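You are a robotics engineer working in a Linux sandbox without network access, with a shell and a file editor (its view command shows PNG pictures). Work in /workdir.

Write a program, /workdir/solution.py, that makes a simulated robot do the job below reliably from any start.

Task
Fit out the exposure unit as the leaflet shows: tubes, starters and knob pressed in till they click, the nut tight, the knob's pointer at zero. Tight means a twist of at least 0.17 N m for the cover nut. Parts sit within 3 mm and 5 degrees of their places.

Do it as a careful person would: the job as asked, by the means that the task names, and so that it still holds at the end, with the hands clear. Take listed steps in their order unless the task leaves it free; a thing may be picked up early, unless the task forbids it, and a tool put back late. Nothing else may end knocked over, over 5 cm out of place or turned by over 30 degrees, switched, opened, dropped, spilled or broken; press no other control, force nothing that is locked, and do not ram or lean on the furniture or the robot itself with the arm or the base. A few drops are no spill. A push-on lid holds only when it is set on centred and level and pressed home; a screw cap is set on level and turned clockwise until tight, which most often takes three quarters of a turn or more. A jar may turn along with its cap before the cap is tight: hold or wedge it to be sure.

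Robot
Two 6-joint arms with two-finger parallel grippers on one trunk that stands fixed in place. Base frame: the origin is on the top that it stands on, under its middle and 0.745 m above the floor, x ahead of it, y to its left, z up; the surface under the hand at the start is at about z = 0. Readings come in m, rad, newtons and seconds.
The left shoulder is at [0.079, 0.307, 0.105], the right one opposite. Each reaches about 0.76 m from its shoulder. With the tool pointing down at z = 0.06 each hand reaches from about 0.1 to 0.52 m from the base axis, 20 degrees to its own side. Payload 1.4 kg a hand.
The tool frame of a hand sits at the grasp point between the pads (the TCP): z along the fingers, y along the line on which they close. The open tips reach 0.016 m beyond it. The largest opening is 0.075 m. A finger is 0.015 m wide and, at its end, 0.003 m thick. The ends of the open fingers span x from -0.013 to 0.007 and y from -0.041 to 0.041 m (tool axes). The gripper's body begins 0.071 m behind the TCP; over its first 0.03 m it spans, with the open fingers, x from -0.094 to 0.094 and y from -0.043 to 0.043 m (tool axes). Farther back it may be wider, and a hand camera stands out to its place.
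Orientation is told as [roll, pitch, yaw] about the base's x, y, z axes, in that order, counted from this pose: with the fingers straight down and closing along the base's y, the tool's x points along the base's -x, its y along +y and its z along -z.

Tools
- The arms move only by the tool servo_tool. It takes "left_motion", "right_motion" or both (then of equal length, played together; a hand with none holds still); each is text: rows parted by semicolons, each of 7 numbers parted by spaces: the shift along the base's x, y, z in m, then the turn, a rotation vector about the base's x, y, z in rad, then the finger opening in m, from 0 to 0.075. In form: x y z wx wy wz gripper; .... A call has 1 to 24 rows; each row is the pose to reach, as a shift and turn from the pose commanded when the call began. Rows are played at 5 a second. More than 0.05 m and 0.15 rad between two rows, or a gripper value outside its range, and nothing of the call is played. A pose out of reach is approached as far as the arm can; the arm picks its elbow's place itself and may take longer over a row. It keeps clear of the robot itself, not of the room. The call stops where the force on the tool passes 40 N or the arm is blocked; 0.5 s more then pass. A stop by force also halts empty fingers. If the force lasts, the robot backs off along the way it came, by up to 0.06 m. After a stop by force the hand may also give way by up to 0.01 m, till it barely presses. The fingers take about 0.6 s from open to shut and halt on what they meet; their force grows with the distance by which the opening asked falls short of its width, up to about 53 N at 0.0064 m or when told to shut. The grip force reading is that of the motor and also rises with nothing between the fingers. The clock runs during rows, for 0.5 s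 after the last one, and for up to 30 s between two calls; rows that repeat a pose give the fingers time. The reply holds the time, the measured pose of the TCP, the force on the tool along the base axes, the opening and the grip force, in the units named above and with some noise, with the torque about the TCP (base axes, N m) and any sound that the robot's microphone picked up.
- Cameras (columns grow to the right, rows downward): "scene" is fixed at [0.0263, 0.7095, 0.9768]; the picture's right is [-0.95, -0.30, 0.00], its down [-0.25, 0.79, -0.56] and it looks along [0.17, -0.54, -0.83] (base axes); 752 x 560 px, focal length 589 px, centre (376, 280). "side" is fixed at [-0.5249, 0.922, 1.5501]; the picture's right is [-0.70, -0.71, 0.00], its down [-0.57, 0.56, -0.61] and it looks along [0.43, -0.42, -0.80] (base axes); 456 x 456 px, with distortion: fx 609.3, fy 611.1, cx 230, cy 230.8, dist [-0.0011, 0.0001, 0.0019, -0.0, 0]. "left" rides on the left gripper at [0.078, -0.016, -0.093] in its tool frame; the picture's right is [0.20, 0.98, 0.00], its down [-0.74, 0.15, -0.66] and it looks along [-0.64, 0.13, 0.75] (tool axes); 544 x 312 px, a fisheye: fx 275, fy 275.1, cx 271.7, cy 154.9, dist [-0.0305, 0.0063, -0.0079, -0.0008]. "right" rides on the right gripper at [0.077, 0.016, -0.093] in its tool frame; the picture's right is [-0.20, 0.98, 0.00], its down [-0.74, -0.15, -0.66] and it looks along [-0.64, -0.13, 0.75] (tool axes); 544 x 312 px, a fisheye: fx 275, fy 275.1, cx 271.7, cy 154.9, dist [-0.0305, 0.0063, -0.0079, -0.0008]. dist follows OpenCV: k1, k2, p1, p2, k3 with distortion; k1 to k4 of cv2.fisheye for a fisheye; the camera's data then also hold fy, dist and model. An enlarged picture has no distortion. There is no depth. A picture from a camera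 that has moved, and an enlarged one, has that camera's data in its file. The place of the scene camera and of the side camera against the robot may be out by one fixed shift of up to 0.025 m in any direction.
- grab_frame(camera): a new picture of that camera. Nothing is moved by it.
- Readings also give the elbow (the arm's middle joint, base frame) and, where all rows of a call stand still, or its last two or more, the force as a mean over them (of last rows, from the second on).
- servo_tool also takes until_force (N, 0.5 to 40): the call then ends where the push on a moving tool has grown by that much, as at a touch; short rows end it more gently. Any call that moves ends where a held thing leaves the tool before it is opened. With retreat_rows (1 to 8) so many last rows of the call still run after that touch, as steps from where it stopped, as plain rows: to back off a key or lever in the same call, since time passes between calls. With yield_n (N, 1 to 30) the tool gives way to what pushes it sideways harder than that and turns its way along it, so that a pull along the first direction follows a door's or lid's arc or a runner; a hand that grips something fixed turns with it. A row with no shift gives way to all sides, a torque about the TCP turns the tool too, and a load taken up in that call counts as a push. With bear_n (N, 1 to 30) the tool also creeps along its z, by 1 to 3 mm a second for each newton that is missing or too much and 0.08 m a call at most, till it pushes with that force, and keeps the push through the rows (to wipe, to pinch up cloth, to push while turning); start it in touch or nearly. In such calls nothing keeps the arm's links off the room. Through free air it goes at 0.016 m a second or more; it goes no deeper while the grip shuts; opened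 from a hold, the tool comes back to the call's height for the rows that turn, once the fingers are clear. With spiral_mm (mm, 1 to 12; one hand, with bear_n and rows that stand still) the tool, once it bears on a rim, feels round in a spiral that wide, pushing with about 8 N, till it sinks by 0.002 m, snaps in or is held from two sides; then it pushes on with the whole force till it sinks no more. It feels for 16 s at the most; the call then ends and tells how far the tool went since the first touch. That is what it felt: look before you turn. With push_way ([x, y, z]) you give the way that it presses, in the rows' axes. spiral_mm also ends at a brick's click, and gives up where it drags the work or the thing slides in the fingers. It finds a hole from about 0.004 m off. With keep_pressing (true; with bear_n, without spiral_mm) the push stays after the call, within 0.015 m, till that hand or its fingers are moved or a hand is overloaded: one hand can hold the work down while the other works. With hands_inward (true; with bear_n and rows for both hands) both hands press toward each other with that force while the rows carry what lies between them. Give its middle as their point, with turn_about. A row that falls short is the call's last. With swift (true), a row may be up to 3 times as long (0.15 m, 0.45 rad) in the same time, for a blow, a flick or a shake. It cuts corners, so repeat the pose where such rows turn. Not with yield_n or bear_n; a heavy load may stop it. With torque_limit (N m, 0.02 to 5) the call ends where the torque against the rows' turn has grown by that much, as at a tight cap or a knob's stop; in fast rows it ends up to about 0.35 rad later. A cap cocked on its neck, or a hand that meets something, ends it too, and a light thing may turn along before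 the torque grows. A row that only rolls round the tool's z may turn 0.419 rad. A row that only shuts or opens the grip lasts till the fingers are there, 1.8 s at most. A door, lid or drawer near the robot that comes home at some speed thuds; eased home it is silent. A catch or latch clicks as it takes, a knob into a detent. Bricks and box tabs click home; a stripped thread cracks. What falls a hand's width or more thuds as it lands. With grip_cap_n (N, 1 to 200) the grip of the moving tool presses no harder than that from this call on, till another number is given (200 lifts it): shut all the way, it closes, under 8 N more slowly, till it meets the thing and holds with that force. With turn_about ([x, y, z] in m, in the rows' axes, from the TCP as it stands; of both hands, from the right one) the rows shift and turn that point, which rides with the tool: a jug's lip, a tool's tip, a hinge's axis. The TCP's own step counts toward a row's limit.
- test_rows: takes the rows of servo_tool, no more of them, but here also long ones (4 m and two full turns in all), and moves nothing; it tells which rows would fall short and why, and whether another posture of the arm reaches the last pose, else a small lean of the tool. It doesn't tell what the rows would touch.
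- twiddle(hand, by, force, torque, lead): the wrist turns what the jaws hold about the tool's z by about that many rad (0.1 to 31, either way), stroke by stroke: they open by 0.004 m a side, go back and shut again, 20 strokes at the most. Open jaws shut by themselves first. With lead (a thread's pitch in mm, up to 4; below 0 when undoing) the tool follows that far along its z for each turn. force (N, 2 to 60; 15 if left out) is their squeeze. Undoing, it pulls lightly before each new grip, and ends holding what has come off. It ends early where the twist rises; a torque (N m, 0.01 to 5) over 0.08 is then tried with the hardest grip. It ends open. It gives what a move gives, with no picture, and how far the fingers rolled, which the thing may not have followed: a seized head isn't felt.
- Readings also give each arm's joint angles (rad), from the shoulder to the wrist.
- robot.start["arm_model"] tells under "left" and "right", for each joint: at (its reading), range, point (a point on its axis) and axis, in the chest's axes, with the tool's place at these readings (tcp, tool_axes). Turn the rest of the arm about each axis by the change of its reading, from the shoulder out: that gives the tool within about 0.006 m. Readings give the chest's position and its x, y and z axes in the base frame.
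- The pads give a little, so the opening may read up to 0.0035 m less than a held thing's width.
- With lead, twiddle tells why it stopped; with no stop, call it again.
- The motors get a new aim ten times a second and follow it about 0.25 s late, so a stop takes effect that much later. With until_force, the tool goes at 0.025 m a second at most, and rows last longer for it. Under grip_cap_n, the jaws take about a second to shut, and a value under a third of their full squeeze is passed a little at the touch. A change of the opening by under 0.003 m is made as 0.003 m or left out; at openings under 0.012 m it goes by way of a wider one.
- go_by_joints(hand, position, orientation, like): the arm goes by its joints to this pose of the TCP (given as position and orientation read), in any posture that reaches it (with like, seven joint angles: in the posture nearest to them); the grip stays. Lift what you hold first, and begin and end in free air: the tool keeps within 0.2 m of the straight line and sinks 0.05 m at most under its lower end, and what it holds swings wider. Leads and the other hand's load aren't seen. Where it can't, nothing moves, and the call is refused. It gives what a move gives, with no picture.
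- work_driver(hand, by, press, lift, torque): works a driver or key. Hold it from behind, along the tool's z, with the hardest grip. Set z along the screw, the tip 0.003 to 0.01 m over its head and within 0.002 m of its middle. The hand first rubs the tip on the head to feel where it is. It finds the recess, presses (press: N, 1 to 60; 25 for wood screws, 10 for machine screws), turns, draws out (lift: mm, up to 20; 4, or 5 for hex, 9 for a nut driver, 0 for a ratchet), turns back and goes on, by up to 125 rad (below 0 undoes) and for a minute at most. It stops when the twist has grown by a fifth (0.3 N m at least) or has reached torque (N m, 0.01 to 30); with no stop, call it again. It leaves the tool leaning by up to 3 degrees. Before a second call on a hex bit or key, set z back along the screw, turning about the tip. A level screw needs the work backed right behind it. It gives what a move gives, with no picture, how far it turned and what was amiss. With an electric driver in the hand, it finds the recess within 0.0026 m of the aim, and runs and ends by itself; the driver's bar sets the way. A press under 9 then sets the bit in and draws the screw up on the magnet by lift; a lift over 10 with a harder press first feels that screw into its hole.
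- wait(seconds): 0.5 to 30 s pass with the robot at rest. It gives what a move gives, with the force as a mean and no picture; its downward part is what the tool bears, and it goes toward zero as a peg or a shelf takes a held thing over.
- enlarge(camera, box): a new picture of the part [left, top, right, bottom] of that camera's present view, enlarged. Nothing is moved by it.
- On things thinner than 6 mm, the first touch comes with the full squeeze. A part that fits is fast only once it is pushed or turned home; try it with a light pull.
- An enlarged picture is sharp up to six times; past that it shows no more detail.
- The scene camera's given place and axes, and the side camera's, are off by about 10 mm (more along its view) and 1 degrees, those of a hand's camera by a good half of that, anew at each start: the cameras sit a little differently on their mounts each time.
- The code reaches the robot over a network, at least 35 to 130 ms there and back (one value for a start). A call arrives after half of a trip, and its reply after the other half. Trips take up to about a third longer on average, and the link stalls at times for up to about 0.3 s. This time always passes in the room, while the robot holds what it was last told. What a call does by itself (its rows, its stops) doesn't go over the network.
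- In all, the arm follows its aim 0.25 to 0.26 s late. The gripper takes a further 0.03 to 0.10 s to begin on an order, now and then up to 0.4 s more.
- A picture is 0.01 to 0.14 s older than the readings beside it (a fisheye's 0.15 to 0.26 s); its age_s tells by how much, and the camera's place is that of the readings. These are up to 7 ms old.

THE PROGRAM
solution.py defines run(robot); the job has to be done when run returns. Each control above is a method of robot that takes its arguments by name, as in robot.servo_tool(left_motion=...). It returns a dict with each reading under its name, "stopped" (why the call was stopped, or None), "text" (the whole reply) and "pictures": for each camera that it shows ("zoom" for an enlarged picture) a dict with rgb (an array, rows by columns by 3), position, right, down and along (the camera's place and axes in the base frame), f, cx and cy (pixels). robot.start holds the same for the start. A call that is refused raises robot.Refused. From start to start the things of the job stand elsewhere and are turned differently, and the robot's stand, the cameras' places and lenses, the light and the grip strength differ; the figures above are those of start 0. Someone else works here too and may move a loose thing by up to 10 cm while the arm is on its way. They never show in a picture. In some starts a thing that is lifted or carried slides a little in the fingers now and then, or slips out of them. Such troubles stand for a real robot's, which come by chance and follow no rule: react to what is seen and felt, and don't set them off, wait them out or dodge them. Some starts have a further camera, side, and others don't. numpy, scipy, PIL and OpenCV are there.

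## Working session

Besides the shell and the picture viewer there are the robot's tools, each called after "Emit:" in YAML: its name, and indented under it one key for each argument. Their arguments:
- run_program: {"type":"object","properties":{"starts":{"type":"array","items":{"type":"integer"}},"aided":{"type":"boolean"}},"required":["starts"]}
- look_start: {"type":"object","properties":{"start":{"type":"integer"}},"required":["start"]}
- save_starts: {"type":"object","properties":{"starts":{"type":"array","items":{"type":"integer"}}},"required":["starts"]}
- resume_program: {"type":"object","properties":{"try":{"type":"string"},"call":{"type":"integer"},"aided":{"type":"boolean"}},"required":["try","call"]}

Start 0 reads:
t: 0.0
left_position: [0.3868, 0.4439, 0.1136]
left_orientation: [0.003, -0.005, 0.019]
left_wrist_force: [-1.1, 0.0, 0.3]
left_wrist_torque: [-0.03, 0.0, -0.04]
left_grip_width: 0.075
left_grip_force: 0.1
left_joint angles: [-0.372, 0.492, 0.0, 1.253, 1.389, 1.573, -0.353]
left_elbow: [0.1952, 0.3531, 0.3381]
right_position: [0.3988, -0.2935, 0.1227]
right_orientation: [0.016, 0.012, -0.009]
right_wrist_force: [1.2, -1.1, -0.4]
right_wrist_torque: [0.01, 0.03, 0.01]
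right_grip_width: 0.075
right_grip_force: 0.1
right_joint angles: [0.009, 0.449, 0.0, 1.286, 1.421, 1.555, 0.017]
right_elbow: [0.1941, -0.299, 0.3429]
chest position: [-0.0001, 0.0001, 0.1049]
chest axes: [[1.0, 0.0, 0.0], [0.0, 1.0, 0.0], [0.0, 0.0, 1.0]]
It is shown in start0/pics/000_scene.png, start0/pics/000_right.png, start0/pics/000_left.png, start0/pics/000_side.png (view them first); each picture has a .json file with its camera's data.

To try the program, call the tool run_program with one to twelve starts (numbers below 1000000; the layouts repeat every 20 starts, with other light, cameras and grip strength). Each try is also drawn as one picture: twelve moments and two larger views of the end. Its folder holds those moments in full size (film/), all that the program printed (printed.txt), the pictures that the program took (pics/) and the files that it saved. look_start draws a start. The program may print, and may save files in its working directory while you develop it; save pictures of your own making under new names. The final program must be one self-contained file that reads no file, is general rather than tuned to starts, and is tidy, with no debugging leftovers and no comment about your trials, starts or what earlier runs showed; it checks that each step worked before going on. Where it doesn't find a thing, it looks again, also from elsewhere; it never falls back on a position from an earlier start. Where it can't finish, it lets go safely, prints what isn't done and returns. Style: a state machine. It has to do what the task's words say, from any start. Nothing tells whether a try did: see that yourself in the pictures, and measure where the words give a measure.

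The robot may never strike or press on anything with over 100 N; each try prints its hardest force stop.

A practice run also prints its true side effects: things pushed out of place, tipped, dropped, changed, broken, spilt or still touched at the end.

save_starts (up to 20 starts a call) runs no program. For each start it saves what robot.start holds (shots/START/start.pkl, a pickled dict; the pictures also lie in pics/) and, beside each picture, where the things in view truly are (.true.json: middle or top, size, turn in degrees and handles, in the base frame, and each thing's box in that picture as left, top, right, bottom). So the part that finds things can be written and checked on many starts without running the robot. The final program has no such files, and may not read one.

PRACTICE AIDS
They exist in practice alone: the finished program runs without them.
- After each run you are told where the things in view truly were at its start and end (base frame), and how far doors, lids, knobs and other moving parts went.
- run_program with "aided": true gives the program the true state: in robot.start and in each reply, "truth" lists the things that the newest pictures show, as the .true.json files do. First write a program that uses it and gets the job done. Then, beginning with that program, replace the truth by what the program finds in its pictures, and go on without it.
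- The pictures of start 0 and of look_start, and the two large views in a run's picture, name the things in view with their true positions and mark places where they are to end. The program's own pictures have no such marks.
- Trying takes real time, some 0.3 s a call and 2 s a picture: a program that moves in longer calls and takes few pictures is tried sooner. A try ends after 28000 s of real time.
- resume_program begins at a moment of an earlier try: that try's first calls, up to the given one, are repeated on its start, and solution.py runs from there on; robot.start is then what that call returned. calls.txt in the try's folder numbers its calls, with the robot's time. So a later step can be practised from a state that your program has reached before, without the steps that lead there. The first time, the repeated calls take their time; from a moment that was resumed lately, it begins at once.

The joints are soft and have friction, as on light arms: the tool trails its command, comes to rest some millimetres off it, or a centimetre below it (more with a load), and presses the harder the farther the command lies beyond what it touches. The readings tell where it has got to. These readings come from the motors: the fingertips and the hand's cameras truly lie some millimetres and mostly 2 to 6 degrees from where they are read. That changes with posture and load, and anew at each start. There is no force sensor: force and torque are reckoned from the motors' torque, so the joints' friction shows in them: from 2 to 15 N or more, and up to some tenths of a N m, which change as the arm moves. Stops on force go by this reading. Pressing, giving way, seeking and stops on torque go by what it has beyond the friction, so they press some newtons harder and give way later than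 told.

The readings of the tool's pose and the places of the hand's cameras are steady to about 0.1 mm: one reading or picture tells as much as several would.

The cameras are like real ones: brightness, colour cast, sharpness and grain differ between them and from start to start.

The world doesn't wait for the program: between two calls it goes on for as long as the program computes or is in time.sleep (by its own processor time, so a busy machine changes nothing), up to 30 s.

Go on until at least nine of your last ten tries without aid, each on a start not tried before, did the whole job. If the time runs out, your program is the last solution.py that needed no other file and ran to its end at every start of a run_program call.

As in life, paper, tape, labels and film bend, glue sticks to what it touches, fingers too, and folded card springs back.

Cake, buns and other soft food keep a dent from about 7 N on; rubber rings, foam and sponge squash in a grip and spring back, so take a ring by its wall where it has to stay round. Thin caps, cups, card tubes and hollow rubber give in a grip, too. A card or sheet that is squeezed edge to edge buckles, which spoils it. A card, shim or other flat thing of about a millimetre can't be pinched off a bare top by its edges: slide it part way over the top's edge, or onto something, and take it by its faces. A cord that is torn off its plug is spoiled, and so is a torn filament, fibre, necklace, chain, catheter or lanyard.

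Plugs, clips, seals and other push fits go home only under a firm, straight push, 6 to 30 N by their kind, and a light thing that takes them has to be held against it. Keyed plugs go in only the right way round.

```bash
cd /workdir; ls -laR . | head -50; cat start0/pics/*.json; nproc; free -g; python3 -c "import cv2, scipy, numpy; print(cv2.__version__, scipy.__version__, numpy.__version__)"; python3 --version; pip list 2>/dev/null
```

```text
.:
total 16
drwxr-xr-x  4 agent agent 4096 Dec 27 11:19 .
drwxr-xr-x 22 root  root  4096 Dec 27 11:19 ..
drwxr-xr-x  2 agent agent 4096 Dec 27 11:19 pics
drwxr-xr-x  3 agent agent 4096 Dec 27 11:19 start0

./pics:
total 8
drwxr-xr-x 2 agent agent 4096 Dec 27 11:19 .
drwxr-xr-x 4 agent agent 4096 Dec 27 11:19 ..

./start0:
total 12
drwxr-xr-x 3 agent agent 4096 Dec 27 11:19 .
drwxr-xr-x 4 agent agent 4096 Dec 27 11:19 ..
drwxr-xr-x 2 agent agent 4096 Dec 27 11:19 pics

./start0/pics:
total 1424
drwxr-xr-x 2 agent agent   4096 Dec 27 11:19 .
drwxr-xr-x 3 agent agent   4096 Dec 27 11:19 ..
-rw-r--r-- 1 agent agent    275 Jan  1  1970 000_left.json
-rw-r--r-- 1 agent agent 253401 Jan  1  1970 000_left.png
-rw-r--r-- 1 agent agent    276 Jan  1  1970 000_right.json
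-rw-r--r-- 1 agent agent 216358 Jan  1  1970 000_right.png
-rw-r--r-- 1 agent agent    197 Jan  1  1970 000_scene.json
-rw-r--r-- 1 agent agent 617196 Jan  1  1970 000_scene.png
-rw-r--r-- 1 agent agent    273 Jan  1  1970 000_side.json
-rw-r--r-- 1 agent agent 343154 Jan  1  1970 000_side.png
{"position": [0.3089, 0.4257, 0.2062], "right": [-0.2222, 0.975, 0.0038], "down": [0.7327, 0.1645, 0.6604], "along": [0.6432, 0.1496, -0.7509], "f": 275.0, "cx": 271.7, "cy": 154.9, "fy": 275.1, "dist": [-0.0305, 0.0063, -0.0079, -0.0008], "model": "fisheye", "age_s": 0.164}{"position": [0.3226, -0.2778, 0.2168], "right": [0.2114, 0.9773, 0.0131], "down": [0.7463, -0.17, 0.6435], "along": [0.6311, -0.1261, -0.7653], "f": 275.0, "cx": 271.7, "cy": 154.9, "fy": 275.1, "dist": [-0.0305, 0.0063, -0.0079, -0.0008], "model": "fisheye", "age_s": 0.177}{"position": [0.0263, 0.7095, 0.9768], "right": [-0.9533, -0.302, 0.0], "down": [-0.2498, 0.7884, -0.5622], "along": [0.1698, -0.5359, -0.827], "f": 588.8, "cx": 376.0, "cy": 280.0, "age_s": 0.116}{"position": [-0.5249, 0.922, 1.5501], "right": [-0.6999, -0.7142, 0.0], "down": [-0.568, 0.5566, -0.6063], "along": [0.433, -0.4243, -0.7953], "f": 609.3, "cx": 230.0, "cy": 230.8, "fy": 611.1, "dist": [-0.0011, 0.0001, 0.0019, -0.0, 0], "model": "radial", "age_s": 0.091}2
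               total        used        free      shared  buff/cache   available
Mem:               3           0           3           0           0           3
Swap:              0           0           0
4.12.0 1.16.1 2.3.5
Python 3.13.15
```

View /workdir/start0/pics/000_scene.png

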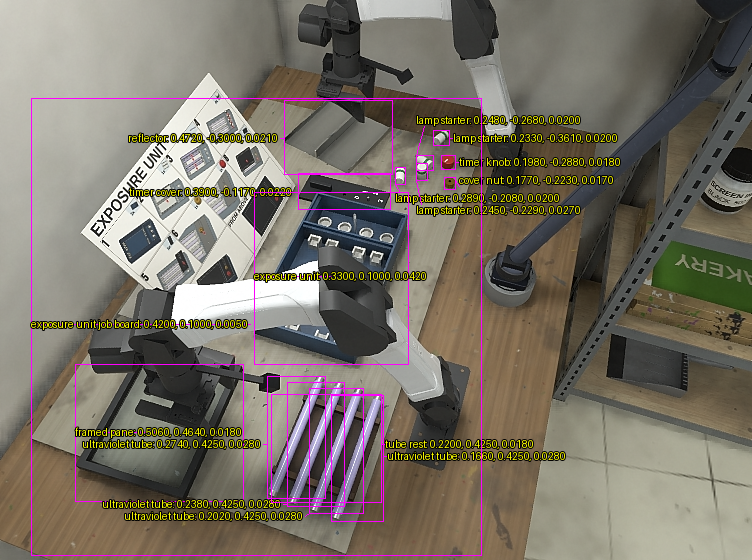

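View /workdir/start0/pics/000_right.png

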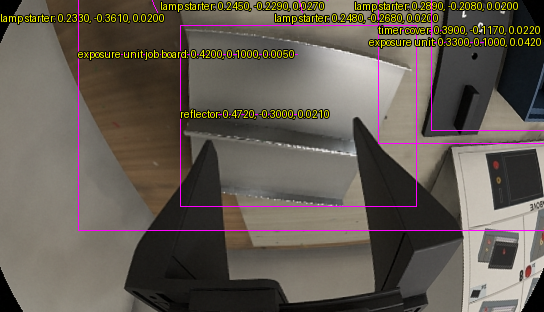

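View /workdir/start0/pics/000_left.png

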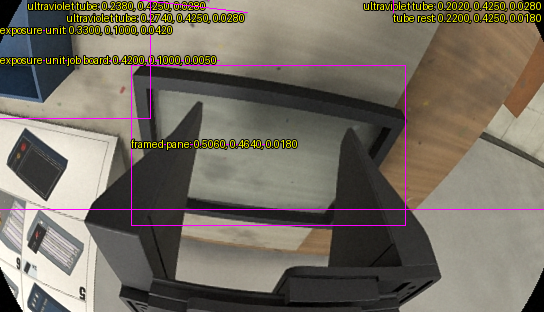

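View /workdir/start0/pics/000_side.png

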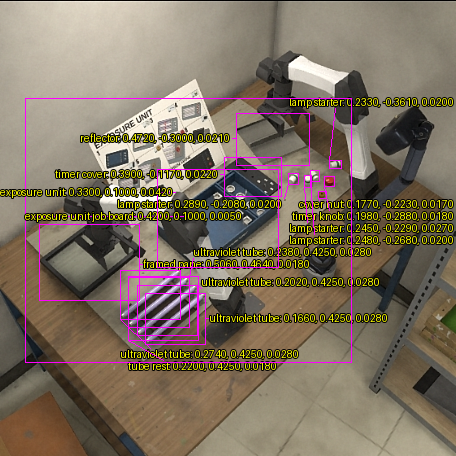

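Emit:
save_starts:
  starts: [0,1,2,3,4,5,6,7,8,9,10,11,12,13,14,15,16,17,18,19]

```text
shots/0: start.pkl, pics/000_scene.true.json, pics/000_right.true.json, pics/000_left.true.json, pics/000_side.true.json
shots/1: start.pkl, pics/000_scene.true.json, pics/000_right.true.json, pics/000_left.true.json, pics/000_side.true.json
shots/2: start.pkl, pics/000_scene.true.json, pics/000_right.true.json, pics/000_left.true.json, pics/000_side.true.json
shots/3: start.pkl, pics/000_scene.true.json, pics/000_right.true.json, pics/000_left.true.json, pics/000_side.true.json
shots/4: start.pkl, pics/000_scene.true.json, pics/000_right.true.json, pics/000_left.true.json, pics/000_side.true.json
shots/5: start.pkl, pics/000_scene.true.json, pics/000_right.true.json, pics/000_left.true.json, pics/000_side.true.json
shots/6: start.pkl, pics/000_scene.true.json, pics/000_right.true.json, pics/000_left.true.json, pics/000_side.true.json
shots/7: start.pkl, pics/000_scene.true.json, pics/000_right.true.json, pics/000_left.true.json, pics/000_side.true.json
shots/8: start.pkl, pics/000_scene.true.json, pics/000_right.true.json, pics/000_left.true.json, pics/000_side.true.json
shots/9: start.pkl, pics/000_scene.true.json, pics/000_right.true.json, pics/000_left.true.json, pics/000_side.true.json
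shots/10: start.pkl, pics/000_scene.true.json, pics/000_right.true.json, pics/000_left.true.json, pics/000_side.true.json
shots/11: start.pkl, pics/000_scene.true.json, pics/000_right.true.json, pics/000_left.true.json, pics/000_side.true.json
shots/12: start.pkl, pics/000_scene.true.json, pics/000_right.true.json, pics/000_left.true.json, pics/000_side.true.json
shots/13: start.pkl, pics/000_scene.true.json, pics/000_right.true.json, pics/000_left.true.json, pics/000_side.true.json
shots/14: start.pkl, pics/000_scene.true.json, pics/000_right.true.json, pics/000_left.true.json, pics/000_side.true.json
shots/15: start.pkl, pics/000_scene.true.json, pics/000_right.true.json, pics/000_left.true.json, pics/000_side.true.json
shots/16: start.pkl, pics/000_scene.true.json, pics/000_right.true.json, pics/000_left.true.json, pics/000_side.true.json
shots/17: start.pkl, pics/000_scene.true.json, pics/000_right.true.json, pics/000_left.true.json, pics/000_side.true.json
shots/18: start.pkl, pics/000_scene.true.json, pics/000_right.true.json, pics/000_left.true.json, pics/000_side.true.json
shots/19: start.pkl, pics/000_scene.true.json, pics/000_right.true.json, pics/000_left.true.json, pics/000_side.true.json
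```

```bash
cd /workdir; ls shots/0 shots/0/pics; python3 -c "
import json,pickle
print(json.dumps(json.load(open('shots/0/pics/000_scene.true.json')),indent=None))
d=pickle.load(open('shots/0/start.pkl','rb'))
for k,v in d.items():
    if k=='pictures':
        for c,p in v.items(): print(c,{a:(b if a!='rgb' else b.shape) for a,b in p.items()})
    else: print(k,v)
"
```

```text
shots/0:
pics
start.pkl

shots/0/pics:
000_left.json
000_left.png
000_left.true.json
000_right.json
000_right.png
000_right.true.json
000_scene.json
000_scene.png
000_scene.true.json
000_side.json
000_side.png
000_side.true.json
{"time_s": 0.0, "things": [{"name": "reflector", "centre": [0.472, -0.3, 0.021], "size": [0.185, 0.189, 0.024], "yaw": -106.0, "tilt": 0, "foot_top_z": [0.009, 0.033], "box": [284, 100, 392, 174]}, {"name": "timer cover", "centre": [0.39, -0.117, 0.022], "size": [0.076, 0.19, 0.026], "yaw": -90.0, "tilt": 0, "foot_top_z": [0.009, 0.035], "box": [298, 173, 390, 209]}, {"name": "framed pane", "centre": [0.506, 0.464, 0.018], "size": [0.238, 0.19, 0.018], "yaw": -87.0, "tilt": 0, "foot_top_z": [0.009, 0.027], "box": [75, 364, 243, 501]}, {"name": "cover nut", "centre": [0.177, -0.223, 0.017], "size": [0.024, 0.024, 0.016], "yaw": 39.0, "tilt": 0, "foot_top_z": [0.009, 0.025], "box": [444, 177, 455, 189]}, {"name": "timer knob", "centre": [0.198, -0.288, 0.018], "size": [0.03, 0.03, 0.018], "yaw": -22.0, "tilt": 0, "foot_top_z": [0.009, 0.027], "box": [441, 155, 455, 169]}, {"name": "ultraviolet tube", "centre": [0.166, 0.425, 0.028], "size": [0.212, 0.015, 0.015], "yaw": -90.0, "tilt": 0, "foot_top_z": [0.02, 0.036], "box": [331, 395, 383, 521]}, {"name": "lamp starter", "centre": [0.289, -0.208, 0.02], "size": [0.021, 0.021, 0.035], "yaw": -168.0, "tilt": 90, "foot_top_z":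 [0.007, 0.032], "box": [395, 167, 405, 184]}, {"name": "ultraviolet tube", "centre": [0.202, 0.425, 0.028], "size": [0.212, 0.015, 0.015], "yaw": -90.0, "tilt": 0, "foot_top_z": [0.02, 0.036], "box": [309, 388, 363, 513]}, {"name": "lamp starter", "centre": [0.245, -0.229, 0.027], "size": [0.021, 0.021, 0.035], "yaw": -90.0, "tilt": 0, "foot_top_z": [0.009, 0.044], "box": [416, 163, 427, 180]}, {"name": "ultraviolet tube", "centre": [0.238, 0.425, 0.028], "size": [0.212, 0.015, 0.015], "yaw": -90.0, "tilt": 0, "foot_top_z": [0.02, 0.036], "box": [287, 382, 344, 506]}, {"name": "lamp starter", "centre": [0.248, -0.268, 0.02], "size": [0.021, 0.021, 0.035], "yaw": -114.0, "tilt": 90, "foot_top_z": [0.007, 0.032], "box": [416, 155, 433, 170]}, {"name": "ultraviolet tube", "centre": [0.274, 0.425, 0.028], "size": [0.212, 0.015, 0.015], "yaw": -90.0, "tilt": 0, "foot_top_z": [0.02, 0.036], "box": [267, 376, 325, 498]}, {"name": "lamp starter", "centre": [0.233, -0.361, 0.02], "size": [0.021, 0.021, 0.035], "yaw": 162.0, "tilt": 91, "foot_top_z": [0.007, 0.032], "box": [433, 130, 449, 145]}, {"name": "tube rest", "centre": [0.22, 0.425, 0.018], "size": [0.14, 0.14, 0.018], "yaw": -90.0, "tilt": 0, "foot_top_z": [0.009, 0.027], "box": [271, 394, 381, 502]}, {"name": "exposure unit job board", "centre": [0.42, 0.1, 0.005], "size": [0.94, 0.57, 0.009], "yaw": -90.0, "tilt": 0, "foot_top_z": [0.0, 0.009], "box": [31, 98, 481, 555]}, {"name": "exposure unit", "centre": [0.33, 0.1, 0.042], "size": [0.33, 0.2, 0.066], "yaw": -90.0, "tilt": 0, "foot_top_z": [0.009, 0.075], "box": [254, 192, 408, 364]}]}
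stopped None
text t: 0.0
left_position: [0.3868, 0.4439, 0.1136]
left_orientation: [0.003, -0.005, 0.019]
left_wrist_force: [-1.1, 0.0, 0.3]
left_wrist_torque: [-0.03, 0.0, -0.04]
left_grip_width: 0.075
left_grip_force: 0.1
left_joint angles: [-0.372, 0.492, 0.0, 1.253, 1.389, 1.573, -0.353]
left_elbow: [0.1952, 0.3531, 0.3381]
right_position: [0.3988, -0.2935, 0.1227]
right_orientation: [0.016, 0.012, -0.009]
right_wrist_force: [1.2, -1.1, -0.4]
right_wrist_torque: [0.01, 0.03, 0.01]
right_grip_width: 0.075
right_grip_force: 0.1
right_joint angles: [0.009, 0.449, 0.0, 1.286, 1.421, 1.555, 0.017]
right_elbow: [0.1941, -0.299, 0.3429]
chest position: [-0.0001, 0.0001, 0.1049]
chest axes: [[1.0, 0.0, 0.0], [0.0, 1.0, 0.0], [0.0, 0.0, 1.0]]
t 0.0
left_position [0.3868, 0.4439, 0.1136]
left_orientation [0.003, -0.005, 0.019]
left_wrist_force [-1.1, 0.0, 0.3]
left_wrist_torque [-0.03, 0.0, -0.04]
left_grip_width 0.075
left_grip_force 0.1
left_joint angles [-0.372, 0.492, 0.0, 1.253, 1.389, 1.573, -0.353]
left_elbow [0.1952, 0.3531, 0.3381]
right_position [0.3988, -0.2935, 0.1227]
right_orientation [0.016, 0.012, -0.009]
right_wrist_force [1.2, -1.1, -0.4]
right_wrist_torque [0.01, 0.03, 0.01]
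right_grip_width 0.075
right_grip_force 0.1
right_joint angles [0.009, 0.449, 0.0, 1.286, 1.421, 1.555, 0.017]
right_elbow [0.1941, -0.299, 0.3429]
chest position [-0.0001, 0.0001, 0.1049]
chest axes [[1.0, 0.0, 0.0], [0.0, 1.0, 0.0], [0.0, 0.0, 1.0]]
scene {'position': array([0.0263, 0.7095, 0.9768]), 'right': array([-0.9533, -0.302 ,  0.    ]), 'down': array([-0.2498,  0.7884, -0.5622]), 'along': array([ 0.1698, -0.5359, -0.827 ]), 'f': 588.8, 'cx': 376.0, 'cy': 280.0, 'age_s': 0.116, 'rgb': (560, 752, 3)}
right {'position': array([ 0.3226, -0.2778,  0.2168]), 'right': array([0.2114, 0.9773, 0.0131]), 'down': array([ 0.7463, -0.17  ,  0.6435]), 'along': array([ 0.6311, -0.1261, -0.7653]), 'f': 275.0, 'cx': 271.7, 'cy': 154.9, 'fy': 275.1, 'dist': array([-0.0305,  0.0063, -0.0079, -0.0008]), 'model': 'fisheye', 'age_s': 0.177, 'rgb': (312, 544, 3)}
left {'position': array([0.3089, 0.4257, 0.2062]), 'right': array([-0.2222,  0.975 ,  0.0038]), 'down': array([0.7327, 0.1645, 0.6604]), 'along': array([ 0.6432,  0.1496, -0.7509]), 'f': 275.0, 'cx': 271.7, 'cy': 154.9, 'fy': 275.1, 'dist': array([-0.0305,  0.0063, -0.0079, -0.0008]), 'model': 'fisheye', 'age_s': 0.164, 'rgb': (312, 544, 3)}
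side {'position': array([-0.5249,  0.922 ,  1.5501]), 'right': array([-0.6999, -0.7142,  0.    ]), 'down': array([-0.568 ,  0.5566, -0.6063]), 'along': array([ 0.433 , -0.4243, -0.7953]), 'f': 609.3, 'cx': 230.0, 'cy': 230.8, 'fy': 611.1, 'dist': array([-0.0011,  0.0001,  0.0019, -0.    ,  0.    ]), 'model': 'radial', 'age_s': 0.091, 'rgb': (456, 456, 3)}
arm_model {'left': {'at': [-0.37158, 0.49288, 0.0, 1.25297, 1.38893, 1.57272, -0.35168], 'range': [[-2.58309, 3.01942], [-1.53589, 2.05949], [0.0, 0.0], [0.03491, 3.05433], [-1.53589, 1.53589], [0.03491, 3.10669], [-2.05949, 2.05949]], 'point': [[0.06, 0.3, -0.0409], [0.0786, 0.3072, 0.0], [0.0786, 0.3072, 0.0], [0.1951, 0.3526, 0.2326], [0.4296, 0.444, 0.249], [0.4669, 0.4585, 0.1753], [0.4302, 0.4443, 0.1397]], 'axis': [[0.0, 0.0, -1.0], [-0.363, 0.9318, 0.0], [0.0, 0.0, 0.0], [-0.363, 0.9318, 0.0], [-0.363, 0.9318, 0.0], [0.9318, 0.363, 0.0067], [-0.0056, -0.0042, 1.0]], 'slides': [False, False, False, False, False, False, False], 'tcp': [0.387, 0.444, 0.0085], 'tool_axes': [[-0.9998, -0.0198, -0.0056], [-0.0198, 0.9998, 0.0041], [0.0056, 0.0042, -1.0]]}, 'right': {'at': [0.00873, 0.4482, 0.0, 1.28561, 1.41983, 1.55474, 0.01693], 'range': [[-2.58309, 3.01942], [-1.53589, 2.05949], [0.0, 0.0], [0.03491, 3.05433], [-1.53589, 1.53589], [0.03491, 3.10669], [-2.05949, 2.05949]], 'point': [[0.06, -0.3, -0.0409], [0.08, -0.2998, 0.0], [0.08, -0.2998, 0.0], [0.1944, -0.2988, 0.238], [0.4459, -0.2966, 0.2574], [0.4845, -0.2963, 0.1829], [0.4445, -0.2961, 0.1481]], 'axis': [[0.0, 0.0, 1.0], [-0.0087, 1.0, 0.0], [0.0, 0.0, 0.0], [-0.0087, 1.0, 0.0], [-0.0087, 1.0, 0.0], [-0.9999, -0.0087, 0.0121], [-0.0123, 0.016, -0.9998]], 'slides': [False, False, False, False, False, False, False], 'tcp': [0.3989, -0.2936, 0.0177], 'tool_axes':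 [[-0.9999, 0.0082, 0.0124], [0.0084, 0.9998, 0.0159], [-0.0123, 0.016, -0.9998]]}}
```

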